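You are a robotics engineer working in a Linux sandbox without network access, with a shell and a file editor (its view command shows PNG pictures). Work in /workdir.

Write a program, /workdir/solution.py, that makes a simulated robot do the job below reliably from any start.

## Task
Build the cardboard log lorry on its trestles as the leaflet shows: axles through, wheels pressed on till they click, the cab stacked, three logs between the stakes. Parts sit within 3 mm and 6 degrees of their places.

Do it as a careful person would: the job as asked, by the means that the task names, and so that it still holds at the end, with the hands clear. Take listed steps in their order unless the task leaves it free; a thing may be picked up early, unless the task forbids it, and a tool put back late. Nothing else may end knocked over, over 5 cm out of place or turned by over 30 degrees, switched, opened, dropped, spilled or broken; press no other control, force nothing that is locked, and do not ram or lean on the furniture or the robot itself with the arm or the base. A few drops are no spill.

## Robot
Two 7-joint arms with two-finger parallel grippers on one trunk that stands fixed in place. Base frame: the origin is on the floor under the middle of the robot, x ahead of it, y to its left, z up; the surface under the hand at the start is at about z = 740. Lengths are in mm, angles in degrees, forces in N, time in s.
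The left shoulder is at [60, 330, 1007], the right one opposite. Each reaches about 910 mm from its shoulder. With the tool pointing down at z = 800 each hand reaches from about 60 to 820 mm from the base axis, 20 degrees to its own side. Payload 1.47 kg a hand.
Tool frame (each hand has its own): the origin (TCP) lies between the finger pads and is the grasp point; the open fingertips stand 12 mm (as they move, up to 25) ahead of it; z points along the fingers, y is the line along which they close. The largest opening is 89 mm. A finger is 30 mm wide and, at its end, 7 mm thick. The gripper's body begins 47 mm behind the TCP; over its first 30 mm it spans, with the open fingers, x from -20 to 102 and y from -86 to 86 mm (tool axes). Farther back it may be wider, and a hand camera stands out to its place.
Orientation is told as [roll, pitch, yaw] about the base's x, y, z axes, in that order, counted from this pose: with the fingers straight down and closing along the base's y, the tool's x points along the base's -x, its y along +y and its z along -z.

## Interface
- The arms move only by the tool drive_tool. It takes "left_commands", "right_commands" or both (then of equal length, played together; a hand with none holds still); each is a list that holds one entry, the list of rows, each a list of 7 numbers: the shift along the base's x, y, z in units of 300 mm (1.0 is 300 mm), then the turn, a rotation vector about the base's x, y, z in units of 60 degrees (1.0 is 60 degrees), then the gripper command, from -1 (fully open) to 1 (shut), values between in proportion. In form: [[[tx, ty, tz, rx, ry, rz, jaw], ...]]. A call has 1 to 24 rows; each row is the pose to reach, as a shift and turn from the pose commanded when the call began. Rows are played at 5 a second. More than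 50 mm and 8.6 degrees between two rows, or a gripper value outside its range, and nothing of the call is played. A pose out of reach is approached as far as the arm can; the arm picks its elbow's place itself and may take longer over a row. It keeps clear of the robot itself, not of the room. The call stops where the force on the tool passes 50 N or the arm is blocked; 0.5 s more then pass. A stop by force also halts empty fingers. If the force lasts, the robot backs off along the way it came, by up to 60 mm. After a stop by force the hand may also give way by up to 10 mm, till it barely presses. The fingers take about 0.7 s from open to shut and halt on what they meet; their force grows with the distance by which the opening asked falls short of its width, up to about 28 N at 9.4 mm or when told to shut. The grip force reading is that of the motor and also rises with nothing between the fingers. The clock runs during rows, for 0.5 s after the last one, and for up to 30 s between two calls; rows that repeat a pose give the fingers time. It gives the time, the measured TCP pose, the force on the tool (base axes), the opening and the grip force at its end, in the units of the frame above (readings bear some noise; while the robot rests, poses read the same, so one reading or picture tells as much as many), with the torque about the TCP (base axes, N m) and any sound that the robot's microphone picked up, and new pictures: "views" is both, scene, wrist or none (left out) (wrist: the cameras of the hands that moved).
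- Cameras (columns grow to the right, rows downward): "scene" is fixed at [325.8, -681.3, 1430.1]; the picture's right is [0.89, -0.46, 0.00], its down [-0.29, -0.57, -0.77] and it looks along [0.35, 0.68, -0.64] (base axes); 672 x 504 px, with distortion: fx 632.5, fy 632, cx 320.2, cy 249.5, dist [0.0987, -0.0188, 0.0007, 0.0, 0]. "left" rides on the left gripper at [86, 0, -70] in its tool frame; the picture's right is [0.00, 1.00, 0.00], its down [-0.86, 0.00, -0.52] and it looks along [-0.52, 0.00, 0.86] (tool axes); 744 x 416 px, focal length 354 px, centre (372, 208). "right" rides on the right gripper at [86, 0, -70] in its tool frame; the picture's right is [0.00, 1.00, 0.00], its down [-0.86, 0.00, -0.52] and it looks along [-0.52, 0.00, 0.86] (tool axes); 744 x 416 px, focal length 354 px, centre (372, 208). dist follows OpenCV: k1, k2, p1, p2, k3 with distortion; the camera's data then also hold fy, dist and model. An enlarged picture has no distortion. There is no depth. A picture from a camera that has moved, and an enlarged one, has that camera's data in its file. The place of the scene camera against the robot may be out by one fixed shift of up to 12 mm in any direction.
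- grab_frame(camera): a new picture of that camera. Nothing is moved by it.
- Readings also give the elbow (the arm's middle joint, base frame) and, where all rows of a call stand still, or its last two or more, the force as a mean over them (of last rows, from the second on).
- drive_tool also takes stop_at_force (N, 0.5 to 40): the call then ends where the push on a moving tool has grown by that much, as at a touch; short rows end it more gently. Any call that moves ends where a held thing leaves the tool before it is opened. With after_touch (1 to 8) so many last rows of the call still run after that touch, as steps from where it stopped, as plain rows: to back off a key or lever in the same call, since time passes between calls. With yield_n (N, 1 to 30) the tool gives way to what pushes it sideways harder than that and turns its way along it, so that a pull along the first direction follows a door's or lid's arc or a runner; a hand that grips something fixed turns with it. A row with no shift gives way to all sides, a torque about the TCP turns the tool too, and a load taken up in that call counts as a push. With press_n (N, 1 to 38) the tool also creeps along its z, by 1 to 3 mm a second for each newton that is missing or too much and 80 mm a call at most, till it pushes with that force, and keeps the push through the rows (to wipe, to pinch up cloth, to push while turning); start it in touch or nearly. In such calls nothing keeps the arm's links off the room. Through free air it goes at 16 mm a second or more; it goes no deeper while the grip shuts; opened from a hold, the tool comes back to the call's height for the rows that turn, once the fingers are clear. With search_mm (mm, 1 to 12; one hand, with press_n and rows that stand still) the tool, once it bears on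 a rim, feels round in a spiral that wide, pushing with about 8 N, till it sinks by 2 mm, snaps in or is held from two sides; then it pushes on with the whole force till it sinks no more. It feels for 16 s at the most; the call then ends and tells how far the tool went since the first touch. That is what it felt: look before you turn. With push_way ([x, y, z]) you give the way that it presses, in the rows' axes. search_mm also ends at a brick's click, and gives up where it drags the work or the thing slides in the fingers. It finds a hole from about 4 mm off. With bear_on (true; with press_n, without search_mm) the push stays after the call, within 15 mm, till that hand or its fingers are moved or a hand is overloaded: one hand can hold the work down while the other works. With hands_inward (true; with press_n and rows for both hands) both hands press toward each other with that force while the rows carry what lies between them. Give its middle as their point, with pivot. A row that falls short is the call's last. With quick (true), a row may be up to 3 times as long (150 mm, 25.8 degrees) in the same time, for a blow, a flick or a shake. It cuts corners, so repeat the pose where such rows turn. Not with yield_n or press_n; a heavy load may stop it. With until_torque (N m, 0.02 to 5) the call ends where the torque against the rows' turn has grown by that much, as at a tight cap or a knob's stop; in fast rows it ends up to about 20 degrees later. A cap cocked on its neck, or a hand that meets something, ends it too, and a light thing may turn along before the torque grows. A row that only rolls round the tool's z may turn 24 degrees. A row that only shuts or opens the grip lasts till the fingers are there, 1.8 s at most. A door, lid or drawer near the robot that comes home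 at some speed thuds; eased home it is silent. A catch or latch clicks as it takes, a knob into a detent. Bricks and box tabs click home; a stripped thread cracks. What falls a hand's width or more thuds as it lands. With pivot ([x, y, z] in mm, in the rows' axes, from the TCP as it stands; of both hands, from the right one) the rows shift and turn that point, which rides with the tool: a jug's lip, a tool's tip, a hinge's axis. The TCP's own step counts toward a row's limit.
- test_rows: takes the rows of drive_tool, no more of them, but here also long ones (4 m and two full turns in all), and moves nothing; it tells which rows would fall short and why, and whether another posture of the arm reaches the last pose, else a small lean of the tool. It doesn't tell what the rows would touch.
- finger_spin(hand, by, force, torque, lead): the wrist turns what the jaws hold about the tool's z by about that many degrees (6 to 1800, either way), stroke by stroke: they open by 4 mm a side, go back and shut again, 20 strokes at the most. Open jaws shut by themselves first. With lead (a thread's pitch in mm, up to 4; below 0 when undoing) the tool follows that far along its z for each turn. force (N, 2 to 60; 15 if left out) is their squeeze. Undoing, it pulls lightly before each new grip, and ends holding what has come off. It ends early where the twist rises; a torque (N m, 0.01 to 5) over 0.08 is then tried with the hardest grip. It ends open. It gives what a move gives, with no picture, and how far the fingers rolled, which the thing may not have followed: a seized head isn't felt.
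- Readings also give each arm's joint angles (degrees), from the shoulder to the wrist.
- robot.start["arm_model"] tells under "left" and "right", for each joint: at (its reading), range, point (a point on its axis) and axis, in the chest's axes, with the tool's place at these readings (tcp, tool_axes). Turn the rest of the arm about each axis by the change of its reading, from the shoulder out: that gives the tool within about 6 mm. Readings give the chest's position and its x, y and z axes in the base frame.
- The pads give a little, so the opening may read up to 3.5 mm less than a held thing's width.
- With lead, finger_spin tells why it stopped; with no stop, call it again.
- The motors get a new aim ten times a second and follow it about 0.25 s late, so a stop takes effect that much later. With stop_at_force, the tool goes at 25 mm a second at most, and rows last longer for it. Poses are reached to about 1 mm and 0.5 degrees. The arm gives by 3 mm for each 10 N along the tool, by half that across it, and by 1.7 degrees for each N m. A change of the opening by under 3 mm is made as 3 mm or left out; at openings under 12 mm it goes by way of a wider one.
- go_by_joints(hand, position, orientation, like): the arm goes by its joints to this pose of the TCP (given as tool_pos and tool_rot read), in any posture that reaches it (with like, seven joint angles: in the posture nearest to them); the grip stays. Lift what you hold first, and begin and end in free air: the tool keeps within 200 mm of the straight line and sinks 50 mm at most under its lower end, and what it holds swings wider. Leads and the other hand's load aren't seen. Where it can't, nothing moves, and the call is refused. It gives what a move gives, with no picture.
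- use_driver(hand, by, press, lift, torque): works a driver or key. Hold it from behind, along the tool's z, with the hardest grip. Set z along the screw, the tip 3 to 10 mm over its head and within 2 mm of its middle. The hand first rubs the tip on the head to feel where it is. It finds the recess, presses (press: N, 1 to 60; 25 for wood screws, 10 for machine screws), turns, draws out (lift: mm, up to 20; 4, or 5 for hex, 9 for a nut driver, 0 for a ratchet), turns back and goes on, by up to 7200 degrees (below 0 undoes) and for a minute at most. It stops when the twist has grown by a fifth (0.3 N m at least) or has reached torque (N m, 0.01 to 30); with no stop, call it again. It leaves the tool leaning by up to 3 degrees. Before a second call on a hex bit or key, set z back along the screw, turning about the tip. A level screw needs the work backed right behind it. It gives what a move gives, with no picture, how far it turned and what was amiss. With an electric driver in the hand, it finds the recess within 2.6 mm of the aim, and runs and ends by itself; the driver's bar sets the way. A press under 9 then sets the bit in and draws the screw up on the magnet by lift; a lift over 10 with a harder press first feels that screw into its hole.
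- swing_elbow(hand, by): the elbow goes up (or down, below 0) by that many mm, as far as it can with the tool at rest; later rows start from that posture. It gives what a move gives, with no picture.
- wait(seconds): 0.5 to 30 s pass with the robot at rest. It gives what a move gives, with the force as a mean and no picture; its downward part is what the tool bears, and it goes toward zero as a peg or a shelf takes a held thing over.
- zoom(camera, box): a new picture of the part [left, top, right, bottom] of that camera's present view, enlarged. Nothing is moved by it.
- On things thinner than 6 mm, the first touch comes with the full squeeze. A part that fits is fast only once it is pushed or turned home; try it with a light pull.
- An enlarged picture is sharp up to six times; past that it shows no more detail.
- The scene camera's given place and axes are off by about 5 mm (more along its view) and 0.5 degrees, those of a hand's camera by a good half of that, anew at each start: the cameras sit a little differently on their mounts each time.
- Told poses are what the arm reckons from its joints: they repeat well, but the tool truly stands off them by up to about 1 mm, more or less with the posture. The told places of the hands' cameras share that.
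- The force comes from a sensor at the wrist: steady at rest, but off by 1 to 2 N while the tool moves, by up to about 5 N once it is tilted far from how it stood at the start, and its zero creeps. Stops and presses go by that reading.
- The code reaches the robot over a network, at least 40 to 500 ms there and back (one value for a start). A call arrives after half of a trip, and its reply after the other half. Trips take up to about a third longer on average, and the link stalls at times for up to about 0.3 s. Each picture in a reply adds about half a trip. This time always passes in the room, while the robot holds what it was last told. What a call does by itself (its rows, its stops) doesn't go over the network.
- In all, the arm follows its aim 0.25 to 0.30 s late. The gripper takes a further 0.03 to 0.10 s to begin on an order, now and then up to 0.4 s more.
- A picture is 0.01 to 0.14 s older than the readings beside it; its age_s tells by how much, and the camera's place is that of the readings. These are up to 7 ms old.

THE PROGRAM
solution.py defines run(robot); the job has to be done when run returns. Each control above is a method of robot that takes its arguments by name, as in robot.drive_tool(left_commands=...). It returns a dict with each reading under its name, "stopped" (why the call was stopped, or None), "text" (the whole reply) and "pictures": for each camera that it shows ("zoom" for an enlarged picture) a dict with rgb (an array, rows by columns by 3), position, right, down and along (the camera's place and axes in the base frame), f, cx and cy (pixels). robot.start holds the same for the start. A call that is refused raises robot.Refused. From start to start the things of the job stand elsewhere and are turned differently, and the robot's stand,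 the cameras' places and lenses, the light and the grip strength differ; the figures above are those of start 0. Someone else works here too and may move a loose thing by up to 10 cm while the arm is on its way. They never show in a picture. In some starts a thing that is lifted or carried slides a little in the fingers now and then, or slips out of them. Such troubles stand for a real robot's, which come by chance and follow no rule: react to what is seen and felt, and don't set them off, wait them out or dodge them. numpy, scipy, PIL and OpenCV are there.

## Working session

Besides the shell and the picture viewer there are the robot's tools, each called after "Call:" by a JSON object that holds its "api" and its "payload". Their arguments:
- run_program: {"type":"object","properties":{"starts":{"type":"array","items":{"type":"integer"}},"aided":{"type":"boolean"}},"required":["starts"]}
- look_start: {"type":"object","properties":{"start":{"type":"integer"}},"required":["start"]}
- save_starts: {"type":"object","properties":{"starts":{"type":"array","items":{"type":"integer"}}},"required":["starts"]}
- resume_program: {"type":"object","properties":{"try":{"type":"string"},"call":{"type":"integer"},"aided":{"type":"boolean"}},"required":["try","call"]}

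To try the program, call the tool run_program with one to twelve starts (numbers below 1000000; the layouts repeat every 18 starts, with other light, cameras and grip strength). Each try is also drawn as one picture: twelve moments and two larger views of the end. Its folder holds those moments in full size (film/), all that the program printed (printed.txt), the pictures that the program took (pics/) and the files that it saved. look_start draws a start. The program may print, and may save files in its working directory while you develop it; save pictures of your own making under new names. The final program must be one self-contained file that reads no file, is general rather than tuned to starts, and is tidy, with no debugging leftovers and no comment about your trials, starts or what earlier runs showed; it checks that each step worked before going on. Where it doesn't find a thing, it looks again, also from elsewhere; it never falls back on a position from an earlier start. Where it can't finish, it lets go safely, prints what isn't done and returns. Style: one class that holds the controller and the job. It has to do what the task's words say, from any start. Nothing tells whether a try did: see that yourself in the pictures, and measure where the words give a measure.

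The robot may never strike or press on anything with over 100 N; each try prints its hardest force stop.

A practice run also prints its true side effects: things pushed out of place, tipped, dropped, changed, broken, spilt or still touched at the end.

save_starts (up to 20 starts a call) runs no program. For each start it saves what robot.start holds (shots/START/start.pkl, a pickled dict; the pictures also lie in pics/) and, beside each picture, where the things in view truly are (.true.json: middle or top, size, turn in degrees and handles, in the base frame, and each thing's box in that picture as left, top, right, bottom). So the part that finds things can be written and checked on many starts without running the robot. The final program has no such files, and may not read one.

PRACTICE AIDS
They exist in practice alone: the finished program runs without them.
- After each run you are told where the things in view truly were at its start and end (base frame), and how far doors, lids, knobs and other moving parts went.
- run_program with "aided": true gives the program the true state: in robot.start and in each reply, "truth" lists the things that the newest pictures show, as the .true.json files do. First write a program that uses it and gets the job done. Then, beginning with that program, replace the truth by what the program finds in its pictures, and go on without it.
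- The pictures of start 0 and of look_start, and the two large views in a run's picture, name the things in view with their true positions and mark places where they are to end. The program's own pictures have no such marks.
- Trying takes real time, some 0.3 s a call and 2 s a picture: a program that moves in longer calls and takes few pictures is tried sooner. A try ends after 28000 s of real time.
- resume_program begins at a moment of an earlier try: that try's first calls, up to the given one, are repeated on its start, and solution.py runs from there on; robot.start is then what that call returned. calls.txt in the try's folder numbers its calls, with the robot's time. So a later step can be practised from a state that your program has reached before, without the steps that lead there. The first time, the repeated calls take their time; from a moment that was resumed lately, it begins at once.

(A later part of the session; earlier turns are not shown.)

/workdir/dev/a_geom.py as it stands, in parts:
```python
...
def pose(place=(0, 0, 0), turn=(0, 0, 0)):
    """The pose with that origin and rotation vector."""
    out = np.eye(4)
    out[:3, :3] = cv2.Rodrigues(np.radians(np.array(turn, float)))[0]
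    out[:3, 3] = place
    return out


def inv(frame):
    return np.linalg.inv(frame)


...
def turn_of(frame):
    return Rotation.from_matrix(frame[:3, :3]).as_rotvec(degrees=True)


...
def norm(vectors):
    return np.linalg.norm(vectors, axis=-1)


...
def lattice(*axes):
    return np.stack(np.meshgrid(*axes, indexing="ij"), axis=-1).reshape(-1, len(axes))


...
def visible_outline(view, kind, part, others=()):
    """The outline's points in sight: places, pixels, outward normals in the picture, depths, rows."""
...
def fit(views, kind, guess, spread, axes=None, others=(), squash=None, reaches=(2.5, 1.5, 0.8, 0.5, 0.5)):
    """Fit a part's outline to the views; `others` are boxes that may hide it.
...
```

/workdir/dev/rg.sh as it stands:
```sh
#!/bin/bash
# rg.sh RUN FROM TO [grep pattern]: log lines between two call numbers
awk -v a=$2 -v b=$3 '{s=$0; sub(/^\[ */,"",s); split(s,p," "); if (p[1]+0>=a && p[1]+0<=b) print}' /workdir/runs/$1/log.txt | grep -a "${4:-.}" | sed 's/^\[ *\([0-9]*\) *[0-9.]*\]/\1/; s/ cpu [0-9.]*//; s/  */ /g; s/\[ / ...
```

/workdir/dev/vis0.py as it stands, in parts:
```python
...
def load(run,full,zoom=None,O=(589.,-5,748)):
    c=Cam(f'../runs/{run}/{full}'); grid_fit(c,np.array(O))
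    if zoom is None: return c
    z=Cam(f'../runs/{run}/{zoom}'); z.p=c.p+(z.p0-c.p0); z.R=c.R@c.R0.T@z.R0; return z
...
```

View /workdir/dev/m.jpg

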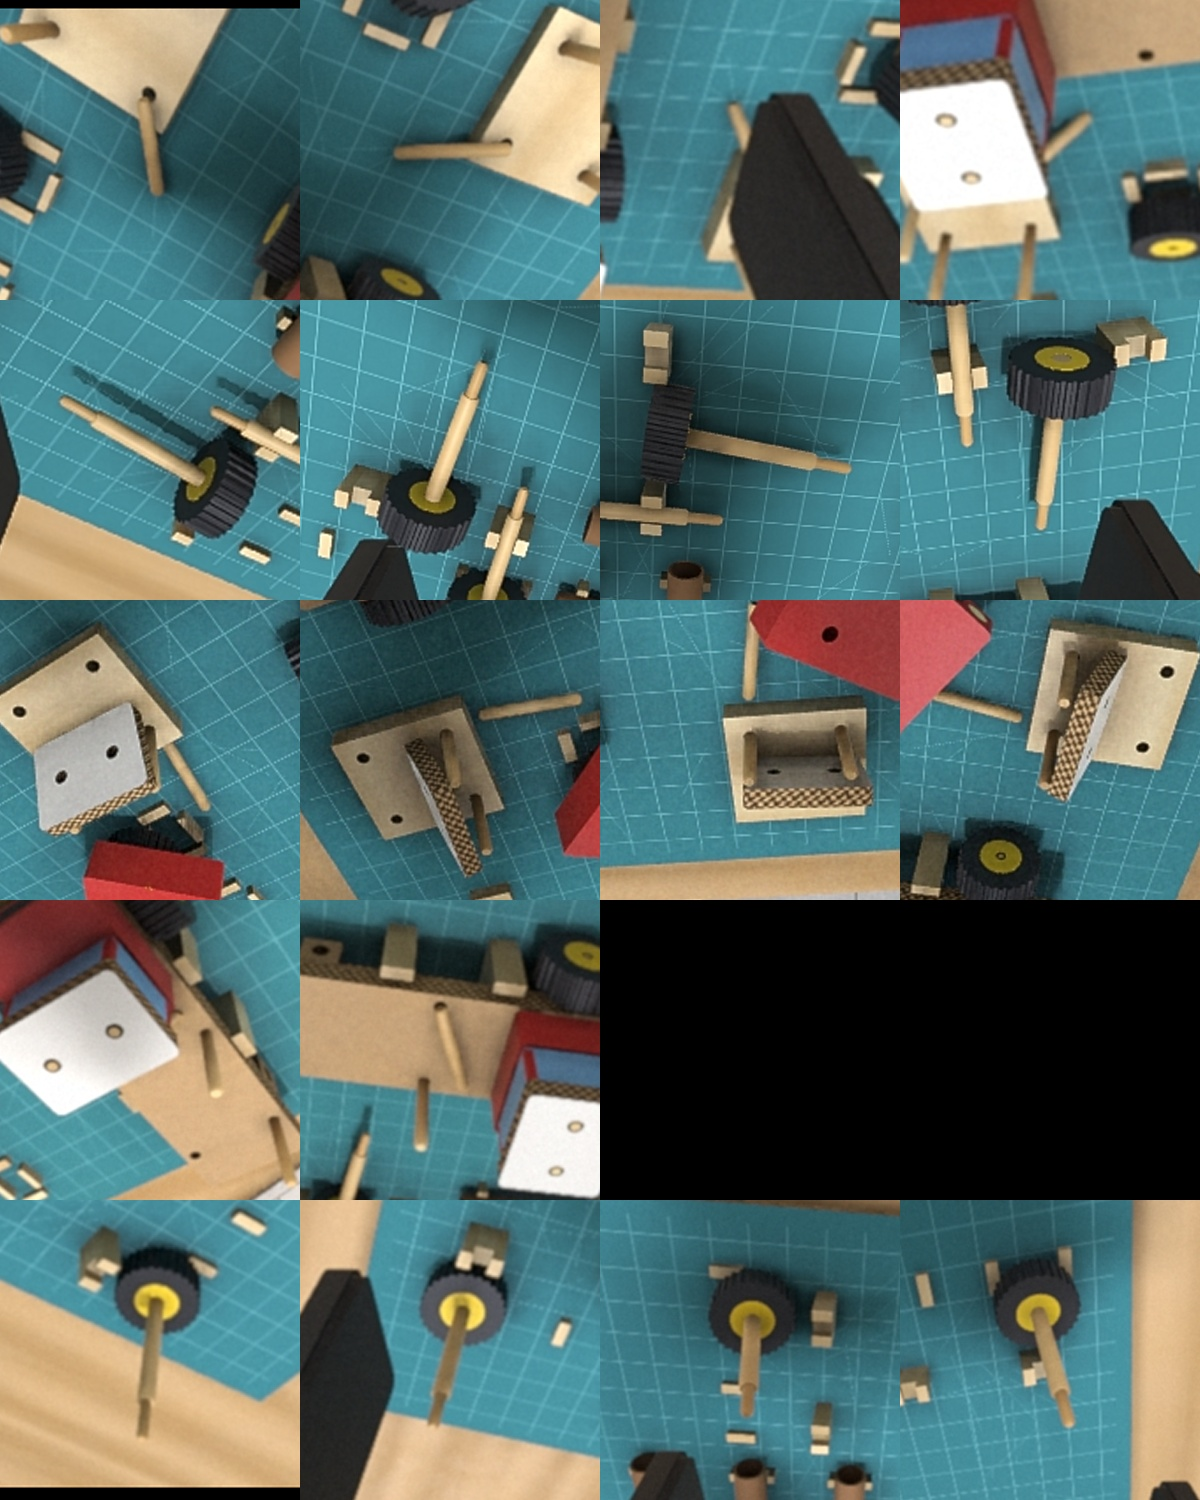

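```bash
cd /workdir/dev && W=170 ./rg.sh 024_start10 100 114 | grep -v "look_round\|park" | head -24; echo; W=170 ./rg.sh 024_start7 873 880 | tail -12; echo;  W=170 ./rg.sh 024_start9 1050 1066 | grep -a -A12 "pick log" | head -14
```

```text
100 TRUE ['axle'] [('axle', [58.0, 144.0, 22.0], 174.0, 90)]
100 find axle 3.3s [([62.1, 182.5, 21.7], -6.0, 0.1)]
100 = search None
100 pick axle[62.1 182.5 21.7] plan(left 200.4 w44 room -5.2 pick y88 l46 put y91 l45)
101 >L24 [71.4 204.27 76.39] y88 l46 err [-0.03 0.32 -0.18] F [1.1 -0.6 1.] w 68.0 g 0.1 j -8 50 2 -115 
103 fit#9 axle at [62.14 182.7 21.77] d [0.07 0.25 0.09] r [-0.25 0.03 -0.12] q 0.88 n 110
104 >L1 [70.91 205.33 57.45] y88 l46 err [0.1 1.32 0.08] F [0.89 -1.4 1.6] w 52.8 g 0.0 j -9 52 2 -116 
105 >L5 [69.53 205.63 46.55] y88 l46 err [2.99 2.18 13.06] F [1. 0.2 1.5] w 52.8 g 0.0 j -9 53 2 -116 4.0 FSTOP
106 >L4 [75.55 203.51 86.36] y88 l46 err [-0.88 -1.38 0.42] F [0.9 -1.1 0.9] w 52.8 g 0.0 j -9 50 3 -113 
106 forget axle[62.1 182.7 21.8]
106 = pick False
106 search axle [62.07 182.45 21.68]
107 >R1 [-90.03 -310.41 200.15] y-80 l0 err [-0.03 -0.41 0.15] F [-0.1 -0.4 0.4] w 88.8 g 0.0 j 15 -4 -7 -91 
108 >L10 [-38.66 127.41 185.95] y35 l0 err [-0.84 -0.55 0.95] F [-0. -0.4 0.4] w 88.8 g 0.1 j 14 10 4 -127 
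110 >L11 [71.92 91.93 184.9] y110 l0 err [-0.58 -1.25 -0.1] F [-0.2 -0.7 0.1] w 88.8 g 0.1 j 21 34 -5 -54 
112 >L11 [134.52 189.61 185.67] y-175 l0 err [-0.12 -1.13 0.67] F [0.2 -1. 0.4] w 88.8 g 0.0 j 19 45 -19 7 
114 >L10 [55.48 275.03 184.99] y-100 l0 err [-1.02 -0.97 -0.01] F [-0.1 -0.9 0.3] w 88.8 g 0.1 j 31 28 -38 69 

873 pick log[-12.3 88.8 9.9] plan(left 49.3 w20 room -1.1 pick y180 l20 put y-180 l0)
874 >L14 [-11.73 106.72 74.52] y180 l20 err [0.45 -0.3 -0.54] F [0.2 -0.9 -0.5] w 43.6 g 0.1 j 18 16 -2 -11 
876 fit#114 log at [-12.61 88.45 9.88] d [-0.28 -0.33 -0.06] r [-0. -0.21 0.08] q 1.00 n 66
877 >L1 [-13.06 103.83 53.11] y180 l20 err [-0.05 -0.38 0.22] F [-0.1 -0.8 -0.4] w 28.4 g 0.0 j 17 18 -1 -13 
878 >L5 [-12.44 95.7 29.91] y179 l20 err [0.13 -0.37 0.34] F [-0.2 -0.8 -0.5] w 28.4 g 0.1 j 17 22 -0 -14 4.0 FSTOP
879 >L4 [-12.27 109.53 67.6] y180 l20 err [0.06 0.15 0.1] F [-0.1 -1.1 -0.3] w 28.4 g 0.1 j 17 16 -2 -12 
879 forget log[-12.6 88.4 9.9]
879 = pick False
879 search log [-12.34 88.78 9.94]
879 look_round left [-12.34 88.78]
879 park right
880 >R24 [-84.56 -301.3 199.14] y-87 l0 err [-0.4 0.03 -0.25] F [-0.1 0.9 -0.1] w 88.6 g 0.0 j 41 -13 -29 -76 

1057 pick log[-57. 61.7 9.9] plan(left 395.1 w20 room -8.6 pick y174 l20 put y-180 l0)
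1058 >L16 [-54.63 80.12 75.1] y175 l20 err [0.65 0.28 0.04] F [0.1 0.2 0.3] w 43.9 g 0.0 j 44 23 -23 -13 
1060 fit#131 log at [-57.1 61.88 9.85] d [-0.09 0.2 -0.09] r [-0. -0.04 0.05] q 1.00 n 66
1061 >L1 [-55.9 77.03 52.35] y175 l20 err [0.4 0.04 0.07] F [-0.1 0.4 -0.2] w 28.9 g 0.0 j 43 26 -21 -15 
1062 >L5 [-55.62 75.96 44.74] y175 l20 err [1.23 6.89 15.05] F [-0.3 1.7 0.41] w 28.9 g 0.0 j 43 27 -20 -16 4.0 FSTOP
1063 >L4 [-55.06 88.74 82.08] y175 l20 err [-0.77 -0.83 -0.25] F [-0.1 0.2 -0.4] w 28.9 g 0.0 j 43 22 -22 -13 
1063 forget log[-57.1 61.9 9.8]
1063 = pick False
1063 search log [-57.01 61.68 9.93]
1063 look_round left [-57.01 61.68]
1063 park right
1064 >R1 [-90.12 -309.83 199.76] y-80 l0 err [-0.12 0.17 -0.24] F [-0.3 -1.4 -0.9] w 88.9 g 0.1 j 20 -5 -18 -97 
1065 >L23 [-135.4 5.46 185.57] y35 l0 err [-0.57 -1.73 0.57] F [-0.2 0.4 -0.2] w 88.4 g 0.1 j 51 10 -12 -107 
```

```bash
cd /workdir/dev && W=190 ./rg.sh 024_start10 640 830 "pick\|insert\|slide_in\|check\|offset\|held\|find stake\|fit#.*chassis\|heard\|let_go\|give_up\|take_off\|lose\|FSTOP\|stopped" | cut -c1-170 | head -70
```

```text
644 fit#82 held stake at [29.63 -26.08 76.47] d [2.48 -0.16 5.89] r [0.2 -15.5 0.01] q 0.63 n 59 0.6s
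644 fit#83 chassis at [25.71 0.32 -0.15] d [0.03 -0.1 -0.15] r [-0.03 -0.16 0.08] q 0.89 n 280
644 slide_in right [24.6 -10.4 99.4] [-0. -0. 1.] 10.50 5.00
649 = slide_in True
649 let_go right fitted
651 = insert True
651 check right stake 3
653 fit#84 chassis at [25.65 0.28 -0.11] d [-0.06 -0.05 -0.11] r [0. -0.09 0.02] q 0.86 n 260
662 fit#86 chassis at [25.63 0.5 0.06] d [-0.02 0.22 0.06] r [0.19 -0.05 -0.11] q 0.85 n 280
669 find stake 6.3s []
679 find stake 23.9s [([152.9, -34.2, 0.4], -0.8, 1.0)]
679 pick stake[152.9 -34.2 0.4] plan(right 143.5 w6 room -3.9 pick y92 l31 put y-120 l60)
682 = pick False
689 find stake 6.4s [([202.3, -26.3, -3.0], 13.7, 3.2)]
689 pick stake[-28. -120.5 5.5] plan(right 357.6 w6 room -5.5 pick y-160 l44 put y120 l45)
692 = pick False
701 find stake 23.8s [([-182.4, 108.4, 1.0], -5.5, 5.5), ([152.8, 36.3, 0.8], -0.1, 0.6)]
701 pick stake[-182.4 108.4 1.] plan(left 15.8 w6 room 8.6 pick y84 l39 put y50 l45)
704 = pick False
716 find stake 20.8s [([-28.4, -119.6, 9.4], 112.9, 12.4), ([-152.9, 312.7, -0.0], 0.1, 0.2)]
716 pick stake[-152.9 312.7 -0.] plan(left 22.1 w6 room 0.7 pick y-82 l48 put y-120 l45)
719 = pick False
729 find stake 21.2s [([-189.1, 30.2, -6.2], 1.8, 2.4)]
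729 pick stake[-189.1 30.2 -6.2] plan(left 22.3 w6 room 0.5 pick y-88 l43 put y-120 l45)
733 = pick False
745 find stake 1.1s [([27.2, -22.1, 25.3], 0.1, 90.3)]
745 pick stake[-28.4 -119.6 9.4] plan(right 126.8 w6 room -2.4 pick y-162 l34 put y120 l45)
748 = pick False
748 pick stake[27.2 -22.1 25.3] plan(right 177.4 w6 room -5.7 pick y-101 l45 put y-100 l45)
751 = pick False
759 find stake 6.9s [([205.3, -45.5, 0.3], 14.8, 2.1)]
759 pick stake[205.3 -45.5 0.3] plan(right 644.8 w6 room -23.0 pick y-66 l40 put y100 l60)
763 = pick False
769 find stake 6.2s [([197.4, -41.9, 6.7], 17.4, 6.1)]
769 pick stake[197.4 -41.9 6.7] plan(right 265.7 w6 room -5.0 pick y-59 l45 put y100 l60)
773 = pick False
779 find stake 6.0s [([202.1, -35.9, 1.0], 11.5, 7.0)]
779 pick stake[202.1 -35.9 1.] plan(right 635.8 w6 room -8.3 pick y-65 l44 put y100 l60)
783 = pick False
789 find stake 6.7s [([186.7, 14.4, 1.0], 29.3, 1.5)]
789 pick stake[186.7 14.4 1.] plan(left 120.6 w6 room -1.4 pick y-64 l30 put y90 l60)
793 = pick False
804 find stake 20.9s [([-27.5, -117.8, 10.5], 107.5, 18.6)]
804 pick stake[-27.5 -117.8 10.5] plan(right 21.1 w6 room 1.5 pick y-163 l26 put y100 l45)
811 = pick True
811 insert right stake 4
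816 = insert False
816 give_up right stake 4
816 let_go right fitted
818 check right stake 4
820 fit#100 chassis at [26.54 0.29 -0.03] d [0.92 -0.21 -0.03] r [-0. -0. -0.3] q 0.26 n 89
820 fit#101 chassis at [26.74 -3.72 0.07] d [1.11 0.78 0.07] r [-0. 0.04 -0.38] q 0.25 n 85
820 fit#102 chassis at [24.02 5.57 0.02] d [-1.61 0.07 0.02] r [0.02 -0.01 -0.82] q 0.23 n 74
820 fit#103 chassis at [26.62 -11.01 0.02] d [1. -1.51 0.02] r [0.01 -0.01 -0.23] q 0.25 n 84
820 fit#104 chassis at [26.64 9.67 -0.] d [1.01 -0.83 -0.] r [0.01 0.01 -0.01] q 0.18 n 61
830 fit#106 chassis at [23.87 0.57 -0.04] d [-1.76 0.08 -0.04] r [0.01 -0.02 -0.93] q 0.22 n 77
830 fit#107 chassis at [23.89 -3.92 -0.03] d [-1.74 0.58 -0.03] r [0.01 -0.04 0.24] q 0.21 n 67
830 fit#108 chassis at [24.89 4.86 -0.04] d [-0.74 -0.64 -0.04] r [-0.01 -0.07 2.94] q 0.21 n 73
830 fit#109 chassis at [23.74 -6.1 0.04] d [-1.89 3.41 0.04] r [-0.02 -0.03 -0.78] q 0.20 n 64
830 fit#110 chassis at [24. 10.65 -0.04] d [-1.62 0.15 -0.04] r [0. -0.02 -0.6] q 0.17 n 59
830 pick log[-72. 170. 12.9] plan(left 1.3 w20 room 9.1 pick y-180 l0 put y180 l0)
```

```bash
cd /workdir/dev && W=200 ./rg.sh 024_start10 804 817 | tail -22 | cut -c1-200; echo; W=200 ./rg.sh 024_start10 634 651 | cut -c1-170 | tail -32
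```

```text
804 TRUE ['stake'] [('stake', [-29.0, -118.0, 11.0], -49.0, 109), ('stake', [92.0, 23.0, 70.0], -96.0, 10), ('stake', [17.0, -1.0, 51.0], 178.0, 92)]
804 find stake 20.9s [([-27.5, -117.8, 10.5], 107.5, 18.6)]
804 = search None
804 pick stake[-27.5 -117.8 10.5] plan(right 21.1 w6 room 1.5 pick y-163 l26 put y100 l45)
805 >R12 [-41.51 -120.86 84.5] y-163 l26 err [-0.36 1.22 -0.68] F [0.2 -0.6 1.] w 30.1 g 0.0 j 25 16 1 34 
807 fit#99 stake at [-27.23 -117.33 10.37] d [0.26 0.5 -0.14] r [-0.02 0.05 -0.5] q 0.98 n 57
808 >R1 [-41.09 -122.21 67.94] y-163 l26 err [-0.55 0.47 0.21] F [-0.1 -0.5 1.] w 14.7 g 0.0 j 28 18 -3 38 
809 >R5 [-41.05 -120.98 42.84] y-163 l26 err [-0.71 0.94 -0.] F [-0.1 -0.4 0.9] w 14.7 g 0.1 j 32 23 -8 42 4.0 
810 >R1 [-41.15 -120.98 42.84] y-163 l26 err [-0.81 0.94 -0.] F [-0.1 -0.6 0.9] w 6.1 g 27.0 j 32 23 -8 42 
811 >R5 [-40.98 -121.2 60.84] y-163 l26 err [-0.64 0.72 -0.] F [-0. -0.5 0.5] w 6.1 g 27.2 j 29 20 -5 40 8.0 
811 = pick True
811 insert right stake 4
812 >R12 [16.49 -92.56 125.78] y158 l25 err [-0.09 0.48 0.09] F [-0. -0.5 0.5] w 6.1 g 27.2 j 7 23 19 31 
812 DROP stake [22.23 -78.54 93.7] 12 23
813 >R3 [44.99 -78.66 125.94] y139 l30 err [-0.06 -0.05 0.26] F [-0. -0.7 0.6] w 14.1 g 0.0 j 5 31 19 43 
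814 >R1 [44.99 -78.76 125.94] y139 l30 err [-0.06 -0.15 0.26] F [0.1 -0.6 0.6] w 0.0 g 23.0 j 5 31 19 43 
815 >R24 [101.48 -49.14 125.68] y100 l45 err [-0.49 0.6 -0.01] F [-0.1 -0.3 0.4] w 0.0 g 22.7 j 6 53 16 79 
816 >R1 [101.22 -49.42 105.78] y100 l45 err [-0.76 0.32 0.09] F [0.1 -0.7 0.4] w 0.0 g 22.6 j 6 55 16 77 
816 = insert False
816 give_up right stake 4
816 let_go right fitted
817 >R1 [101.32 -49.42 105.78] y100 l45 err [-0.66 0.32 0.09] F [-0. -0.5 0.7] w 14.1 g 0.0 j 6 55 16 77 

634 fit#81 stake at [-37.08 -99.99 25.45] d [-0.01 -0.01 0.08] r [0.18 -0.17 0.04] q 1.00 n 58
635 >R1 [-38.11 -99.44 84.53] y100 l0 err [-0.14 -0.18 -0.14] F [0.4 -0.4 0.1] w 14.7 g 0.1 j 69 36 -47 89 
636 >R5 [-37.3 -99.69 62.03] y100 l0 err [-0.35 -0.07 0.57] F [0.1 -0.5 0.2] w 14.7 g 0.0 j 68 39 -45 88 4.0 
637 >R1 [-37.4 -99.59 62.03] y100 l0 err [-0.45 0.03 0.57] F [0.3 -0.4 -0.1] w 6.1 g 26.7 j 68 38 -46 88 
638 >R5 [-36.91 -99.63 79.73] y100 l0 err [0.04 -0.01 0.27] F [-0.2 -0.5 -0.1] w 6.1 g 27.6 j 69 37 -47 89 8.0 
638 = pick True
638 insert right stake 3
639 >R6 [28.6 -23.74 118.72] y100 l1 err [-0.73 -0.04 0.44] F [-0.2 -0.6 -0.1] w 6.1 g 26.6 j 58 51 -42 96 
639 vantage left stake [29.4 -23.7 81.7] list2 [-90.1 310.5 199.7] [] list0
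639 = vantage [93.2 149.5 204.2]
640 >L23 [92.65 149.28 204.44] y-110 l24 err [-0.51 -0.26 0.27] F [-0.3 -0.9 0.3] w 88.8 g 0.1 j 14 42 -18 65 
640 measure right
644 fit#82 held stake at [29.63 -26.08 76.47] d [2.48 -0.16 5.89] r [0.2 -15.5 0.01] q 0.63 n 59 0.6s
644 fit#83 chassis at [25.71 0.32 -0.15] d [0.03 -0.1 -0.15] r [-0.03 -0.16 0.08] q 0.89 n 280
644 = measure list2
644 slide_in right [24.6 -10.4 99.4] [-0. -0. 1.] 10.50 5.00
645 >R3 [25.31 -10.6 119.26] y110 l15 err [0.2 -0.34 1.12] F [0.3 -0.6 -0.1] w 6.1 g 26.8 j 61 58 -45 96 4.0 
646 >R1 [23.91 -9.79 114.56] y110 l15 err [-0.47 0.36 -0.21] F [0.2 -0.5 -0.] w 6.1 g 26.8 j 62 58 -45 96 4.0 
647 >R1 [25.12 -10.09 112.66] y110 l15 err [0.4 0.4 0.23] F [0.2 -0.6 0.1] w 6.1 g 27.2 j 62 58 -45 96 4.0 
648 >R7 [24.53 -10.59 104.66] y110 l15 err [-0.02 0.01 0.16] F [0.1 -0.2 0.1] w 6.1 g 26.8 j 62 58 -45 96 8.0 
649 >R2 [25.04 -9.78 103.76] y110 l15 err [0.47 0.79 4.76] F [-1.21 -0.51 5.6] w 6.1 g 26.7 j 62 59 -45 96 8.0 
649 = slide_in True
649 let_go right fitted
650 >R1 [24.94 -9.78 103.66] y110 l15 err [0.37 0.79 4.66] F [0.1 -0.1 0.2] w 14.1 g 0.1 j 62 59 -45 96 
651 >R5 [24.86 -11.22 142.06] y110 l15 err [0.38 -0.49 1.06] F [-0.1 -0.3 -0.] w 14.1 g 0.1 j 61 56 -45 96 
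651 = insert True
651 check right stake 3
```

View /workdir/runs/024_start10/f082_stake.jpg

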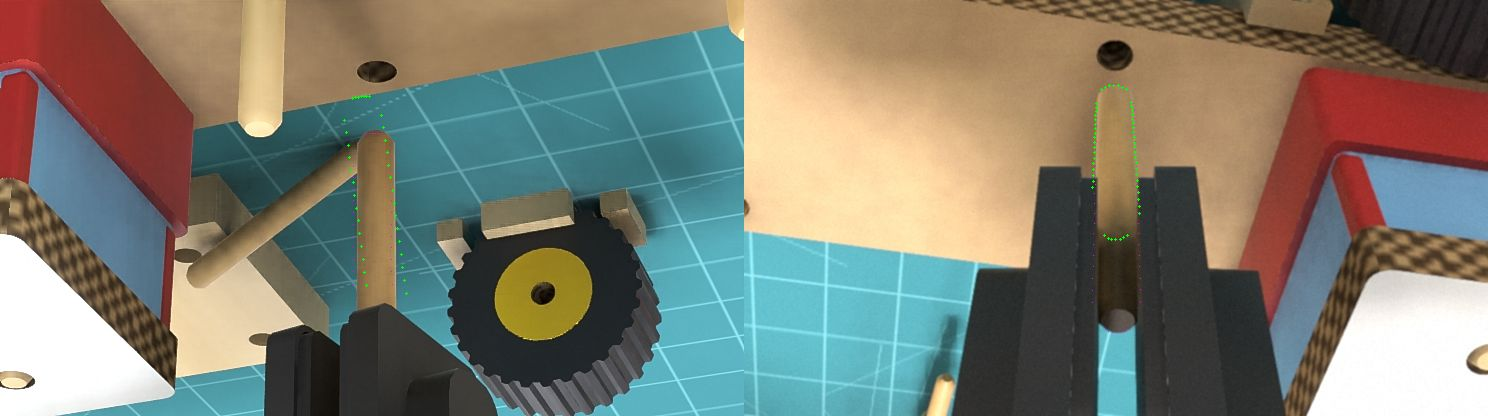

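```bash
cd /workdir/dev && cat t_held.py; cat > t_h2.py <<'EOF'
import sys, pickle
exec(open('a_geom.py').read())
np.set_printoptions(precision=1, suppress=True)
vs, kind, expected, tool, others, squash, out = pickle.load(open(sys.argv[1], 'rb'))
for v in vs: v.rgb = v.rgb.astype(np.float32)
for x, z, turn in sorted(lattice((0, -8, 8), (0, -8, 8), (0, -16, 16)), key=norm):
    guess = tool @ pose((x, 0, z + 18), turn * Y) @ pose(-18 * Z) @ inv(tool) @ expected
    found, share, count = fit(vs, kind, guess, (4, 0.15, 4, 0.4, 8, 0.4), tool, others, squash, (4, 3, 2, 1.2, 0.7, 0.5, 0.4))
    score = count * (1.7 - 0.7 / max(share, 0.01)) - 0.6 * norm((found - expected)[:3, 3])
    each = [fit([v], kind, found, [1e-3] * 6, tool, others, squash, (0.4,))[1:] for v in vs]
    d = tool[:3, :3].T
    if score > 15 or (x, z, turn) == (0, 0, 0): print(x, z, turn, d @ (found - expected)[:3, 3], d @ turn_of(found @ inv(expected)), 'q %.2f n %d score %.1f' % (share, count, score), [(round(a, 2), b) for a, b in each])
EOF
python t_h2.py ../runs/024_start10/held082.pkl
```

```text
import pickle,glob,sys,numpy as np
np.set_printoptions(precision=2,suppress=True,linewidth=200)
exec(open('a_geom.py').read()); exec(open('b_kit.py').read())
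for f in sorted(glob.glob('../runs/%s*/held*.pkl'%sys.argv[1])):
    vs,kind,exp,tool,oth,sq,out=pickle.load(open(f,'rb'))
    if kind!=sys.argv[2]: continue
    for v in vs: v.rgb=v.rgb.astype(np.float32)
    r=fit_held(vs,kind,exp,tool,oth,sq); d=tool[:3,:3].T
    print(f[8:-4],'old %.1f q%.2f'%((d@turn_of(out[0]@inv(exp)))[1],out[1]),'new',d@(r[0]-exp)[:3,3],'%.1f q%.2f n%d'%((d@turn_of(r[0]@inv(exp)))[1],r[1],r[2]))
0 0 0 [0.  0.  1.5] [ 0.   4.3 -0. ] q 0.60 n 54 score 27.9 [(0.59, 19), (0.59, 34)]
0 -8 0 [ 1.   0.1 -4.2] [ 0.2  3.9 -0.1] q 0.58 n 49 score 21.2 [(0.41, 11), (0.65, 32)]
8 8 0 [ 1.3  0.  12.4] [ 0.  -0.3  0. ] q 0.58 n 59 score 22.1 [(0.65, 28), (0.53, 31)]
0 0 -16 [-6.5  0.2  0.3] [ -0.1 -13.5   0. ] q 0.62 n 52 score 25.7 [(0.42, 14), (0.73, 37)]
0 0 16 [1.3 0.  3.2] [ 0. 14. -0.] q 0.55 n 51 score 20.3 [(0.21, 7), (0.74, 43)]
8 0 -16 [ 1.5 -0.1  0.3] [ 0.2 -4.8  0. ] q 0.54 n 48 score 18.4 [(0.55, 17), (0.57, 33)]
8 8 -16 [ 2.5 -0.2  5.9] [  0.2 -15.5   0. ] q 0.63 n 59 score 30.7 [(0.33, 12), (0.83, 45)]
```

```bash
cd /workdir/dev && cat > t_h3.py <<'EOF'
import sys, pickle
exec(open('a_geom.py').read())
np.set_printoptions(precision=1, suppress=True)
vs, kind, expected, tool, others, squash, out = pickle.load(open(sys.argv[1], 'rb'))
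for v in vs: v.rgb = v.rgb.astype(np.float32)
d = tool[:3, :3].T
for reaches in ((4,), (4, 3), (4, 3, 2), (4, 3, 2, 1.2, 0.7, 0.5, 0.4), (2, 1.2, 0.7, 0.5, 0.4), (1.2, .7, .5, .4), (.4,)):
    found, share, count = fit(vs, kind, expected, (4, 0.15, 4, 0.4, 8, 0.4), tool, others, squash, reaches)
    print(reaches, d @ (found - expected)[:3, 3], d @ turn_of(found @ inv(expected)), 'q %.2f n %d' % (share, count))
ims = []
for v in vs:
    im = v.rgb.astype(np.uint8).copy()
    px = visible_outline(v, kind, expected, others)[1]
    for u in px: cv2.circle(im, (int(round(u[0])), int(round(u[1]))), 1, (255, 0, 255), -1)
    c = int(px[:, 0].mean())
    ims.append(cv2.resize(im[:, c - 100:c + 100], None, fx=1.6, fy=1.6))
cv2.imwrite('m.jpg', np.hstack(ims)[..., ::-1])
EOF
python t_h3.py ../runs/024_start10/held082.pkl
```

```text
(4,) [ 0.3 -0.1  1. ] [ 0.1  2.6 -0. ] q 0.97 n 86
(4, 3) [ 0.3 -0.   1.3] [ 0.   3.7 -0. ] q 0.98 n 87
(4, 3, 2) [ 0.2 -0.   1.4] [ 0.  4. -0.] q 0.99 n 89
(4, 3, 2, 1.2, 0.7, 0.5, 0.4) [0.  0.  1.5] [ 0.   4.3 -0. ] q 0.60 n 54
(2, 1.2, 0.7, 0.5, 0.4) [ 0.5 -0.1 -0.6] [ 0.2 -0.5  0. ] q 0.67 n 59
(1.2, 0.7, 0.5, 0.4) [ 0.5 -0.1 -0.6] [ 0.2 -0.5  0. ] q 0.67 n 59
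(0.4,) [-0.1  0.1  0.1] [ 0.1 -0.   0. ] q 0.47 n 42
```

View /workdir/dev/m.jpg

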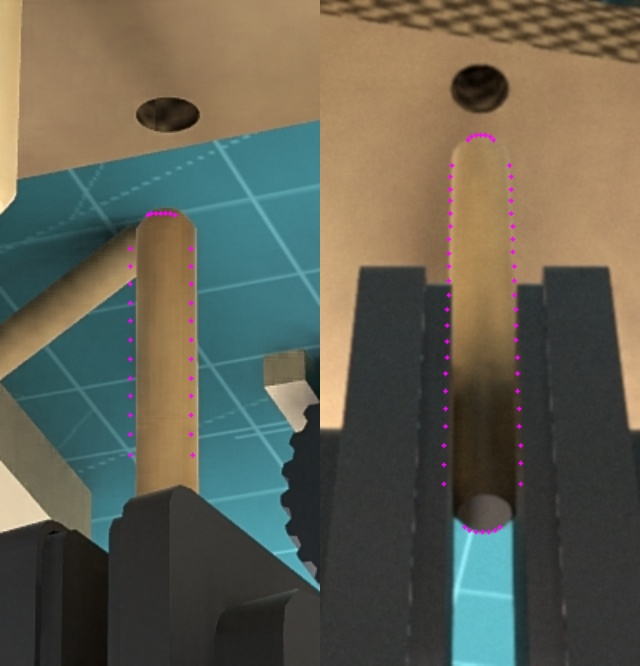

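```bash
cd /workdir/dev && nproc && cat > t_h4.py <<'EOF'
import pickle, glob, sys, os
os.environ['OMP_NUM_THREADS'] = '1'
from multiprocessing import Pool
exec(open('a_geom.py').read())
cv2.setNumThreads(1)
np.set_printoptions(precision=1, suppress=True, linewidth=200)
def fit_held2(views, kind, expected, tool, others, squash):
    best = (-np.inf, None)
    starts = [(0, 0, 0, 2)] + [(*s, 4) for s in sorted(lattice((0, -8, 8), (0, -8, 8), (0, -16, 16)), key=norm)]
    for x, z, turn, reach in starts:
        guess = tool @ pose((x, 0, z + 18), turn * Y) @ pose(-18 * Z) @ inv(tool) @ expected
        found, share, count = fit(views, kind, guess, (4, 0.15, 4, 0.4, 8, 0.4), tool, others, squash, [r for r in (4, 3, 2, 1.2, 0.7, 0.5, 0.4) if r <= reach])
        score = count * (1.7 - 0.7 / max(share, 0.01)) - 0.6 * norm((found - expected)[:3, 3]) - 0.2 * norm(turn_of(found @ inv(expected)))
        if score > best[0]:
            best = (score, (found, share, count))
        if share > 0.85 and count > 40:
            break
    return best[1]
def one(f):
    vs, kind, exp, tool, oth, sq, out = pickle.load(open(f, 'rb'))
    for v in vs:
        v.rgb = v.rgb.astype(np.float32)
        bl = list(v.blockers)
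        for i in (0, 1, 3, 4, 6, 7, 9, 10):
            fr, lo, hi = bl[i]; lo, hi = lo.copy(), hi.copy()
            if hi[1] + lo[1] > 0: lo[1] -= M
            else: hi[1] += M
            bl[i] = (fr, lo, hi)
        v.blockers = bl
    r = fit_held2(vs, kind, exp, tool, oth, sq); d = tool[:3, :3].T
    return f, kind, out, r, exp, d
M = float(sys.argv[1])
fs = sorted(f for p in sys.argv[2:] for f in glob.glob('../runs/%s*/held*.pkl' % p))
res = Pool(os.cpu_count()).map(one, fs)
st = {}
for f, kind, out, r, exp, d in res:
    st.setdefault(kind, []).append((out[1], r[1], out[2], r[2]))
    if norm((out[0] - r[0])[:3, 3]) > 0.6 or norm(turn_of(out[0] @ inv(r[0]))) > 1.5 and kind != 'wheel' or r[1] < .5 or r[2] * (r[1] - .3) < 15:
        print(f[8:-4], kind, *['| %s r%.1f q%.2f n%d' % (d @ (o[0] - exp)[:3, 3], (d @ turn_of(o[0] @ inv(exp)))[1], o[1], o[2]) for o in (out, r)])
for k, v in st.items(): print(k, len(v), 'mean', np.round(np.mean(v, 0), 2).tolist(), 'min', np.round(np.min(v, 0), 2).tolist())
EOF
time python t_h4.py 0.6 021 022 023 024 | tail -50
```

```text
2
022_start19/held054 stake | [-0.3 -0.1 -1. ] r0.1 q0.76 n62 | [-0.4 -0.1  1. ] r0.6 q0.83 n52
022_start27/held041 stake | [ 1.4 -0.2 -1.5] r0.2 q0.75 n68 | [0.5 0.  0.1] r1.5 q0.77 n44
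022_start30/held041 stake | [0.3 0.1 1.1] r-0.3 q0.77 n47 | [ 1.  -0.  -1.3] r0.1 q0.92 n47
022_start32/held012 wheel | [-1.2 -0.   0. ] r-3.8 q0.58 n49 | [ 0.3 -0.1  0.4] r0.7 q0.73 n97
022_start32/held015 wheel | [-0.4  0.   0.7] r-0.8 q0.53 n45 | [-1.3  0.   1.4] r-0.5 q0.41 n54
022_start32/held017 wheel | [-0.9  0.   1. ] r-0.3 q0.51 n43 | [-1.8  0.   2.2] r-1.4 q0.47 n61
022_start32/held020 wheel | [-0.4  0.   0.5] r-0.2 q0.52 n44 | [-2.9  0.   3. ] r-1.1 q0.44 n59
022_start32/held024 wheel | [-1.2  0.2  1.1] r-2.8 q0.54 n46 | [ 0.2 -0.1  1.4] r0.8 q0.64 n86
022_start32/held026 wheel | [0.5 0.2 0.1] r-1.3 q0.60 n52 | [-0.4  0.2  1.3] r-0.4 q0.47 n63
022_start32/held029 wheel | [ 0.  -0.   0.1] r0.2 q0.62 n53 | [ 0.3 -0.   0.4] r1.3 q0.50 n67
022_start32/held032 wheel | [ 0.5 -0.   0.3] r1.6 q0.55 n48 | [0.6 0.2 0.4] r2.0 q0.50 n66
022_start32/held036 wheel | [ 1.2 -0.1 -2.1] r-0.4 q0.66 n57 | [ 1.3 -0.  -0.7] r2.8 q0.48 n64
022_start32/held039 wheel | [-0.2 -0.   0.7] r1.1 q0.56 n49 | [-0.2 -0.   0.2] r0.1 q0.47 n63
022_start32/held047 wheel | [-7.5  0.1  5.3] r-6.9 q0.54 n46 | [ 1.1  0.  -0.8] r1.5 q0.68 n91
022_start32/held049 wheel | [-1.1  0.1 -0.4] r-6.5 q0.57 n46 | [-2.7  0.1  0.7] r-5.8 q0.53 n43
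024_start10/held047 roof | [ 0.6 -0.1 -0.6] r0.1 q0.59 n129 | [-9.7 -0.7 -5.8] r-1.0 q0.58 n126
024_start10/held072 stake | [ 1.4  0.1 -0.8] r0.2 q0.80 n73 | [ 2.  -0.1 -1.4] r-0.1 q0.80 n45
024_start10/held082 stake | [ 2.5 -0.2  5.9] r-15.5 q0.63 n59 | [ 0.6 -0.3 -0.7] r-0.7 q0.79 n49
024_start7/held063 stake | [-0.3  0.2 -0. ] r0.9 q0.78 n68 | [-4.   0.1  9.4] r0.1 q0.77 n53
axle 25 mean [0.8, 0.81, 209.24, 205.08] min [0.73, 0.74, 194.0, 186.0]
wheel 34 mean [0.64, 0.63, 75.53, 84.41] min [0.51, 0.41, 43.0, 43.0]
bonnet 8 mean [0.77, 0.8, 207.5, 191.62] min [0.63, 0.67, 166.0, 138.0]
window 9 mean [0.78, 0.79, 159.89, 140.44] min [0.66, 0.69, 128.0, 128.0]
roof 8 mean [0.76, 0.76, 156.25, 129.88] min [0.59, 0.58, 129.0, 106.0]
stake 30 mean [0.81, 0.87, 65.47, 49.6] min [0.63, 0.77, 46.0, 34.0]
log 46 mean [0.84, 0.84, 85.2, 79.17] min [0.65, 0.66, 56.0, 52.0]
real	0m56.252s
user	1m44.647s
sys	0m0.813s
```

```bash
cd /workdir/dev && python - <<'EOF'
import cv2, numpy as np
ims=[cv2.imread(f'../runs/{f}.jpg') for f in ('024_start7/f063_stake','024_start10/f047_roof','022_start19/f054_stake')]
cv2.imwrite('m.jpg', np.vstack(ims))
print('ok')
EOF
```

```text
ok
```

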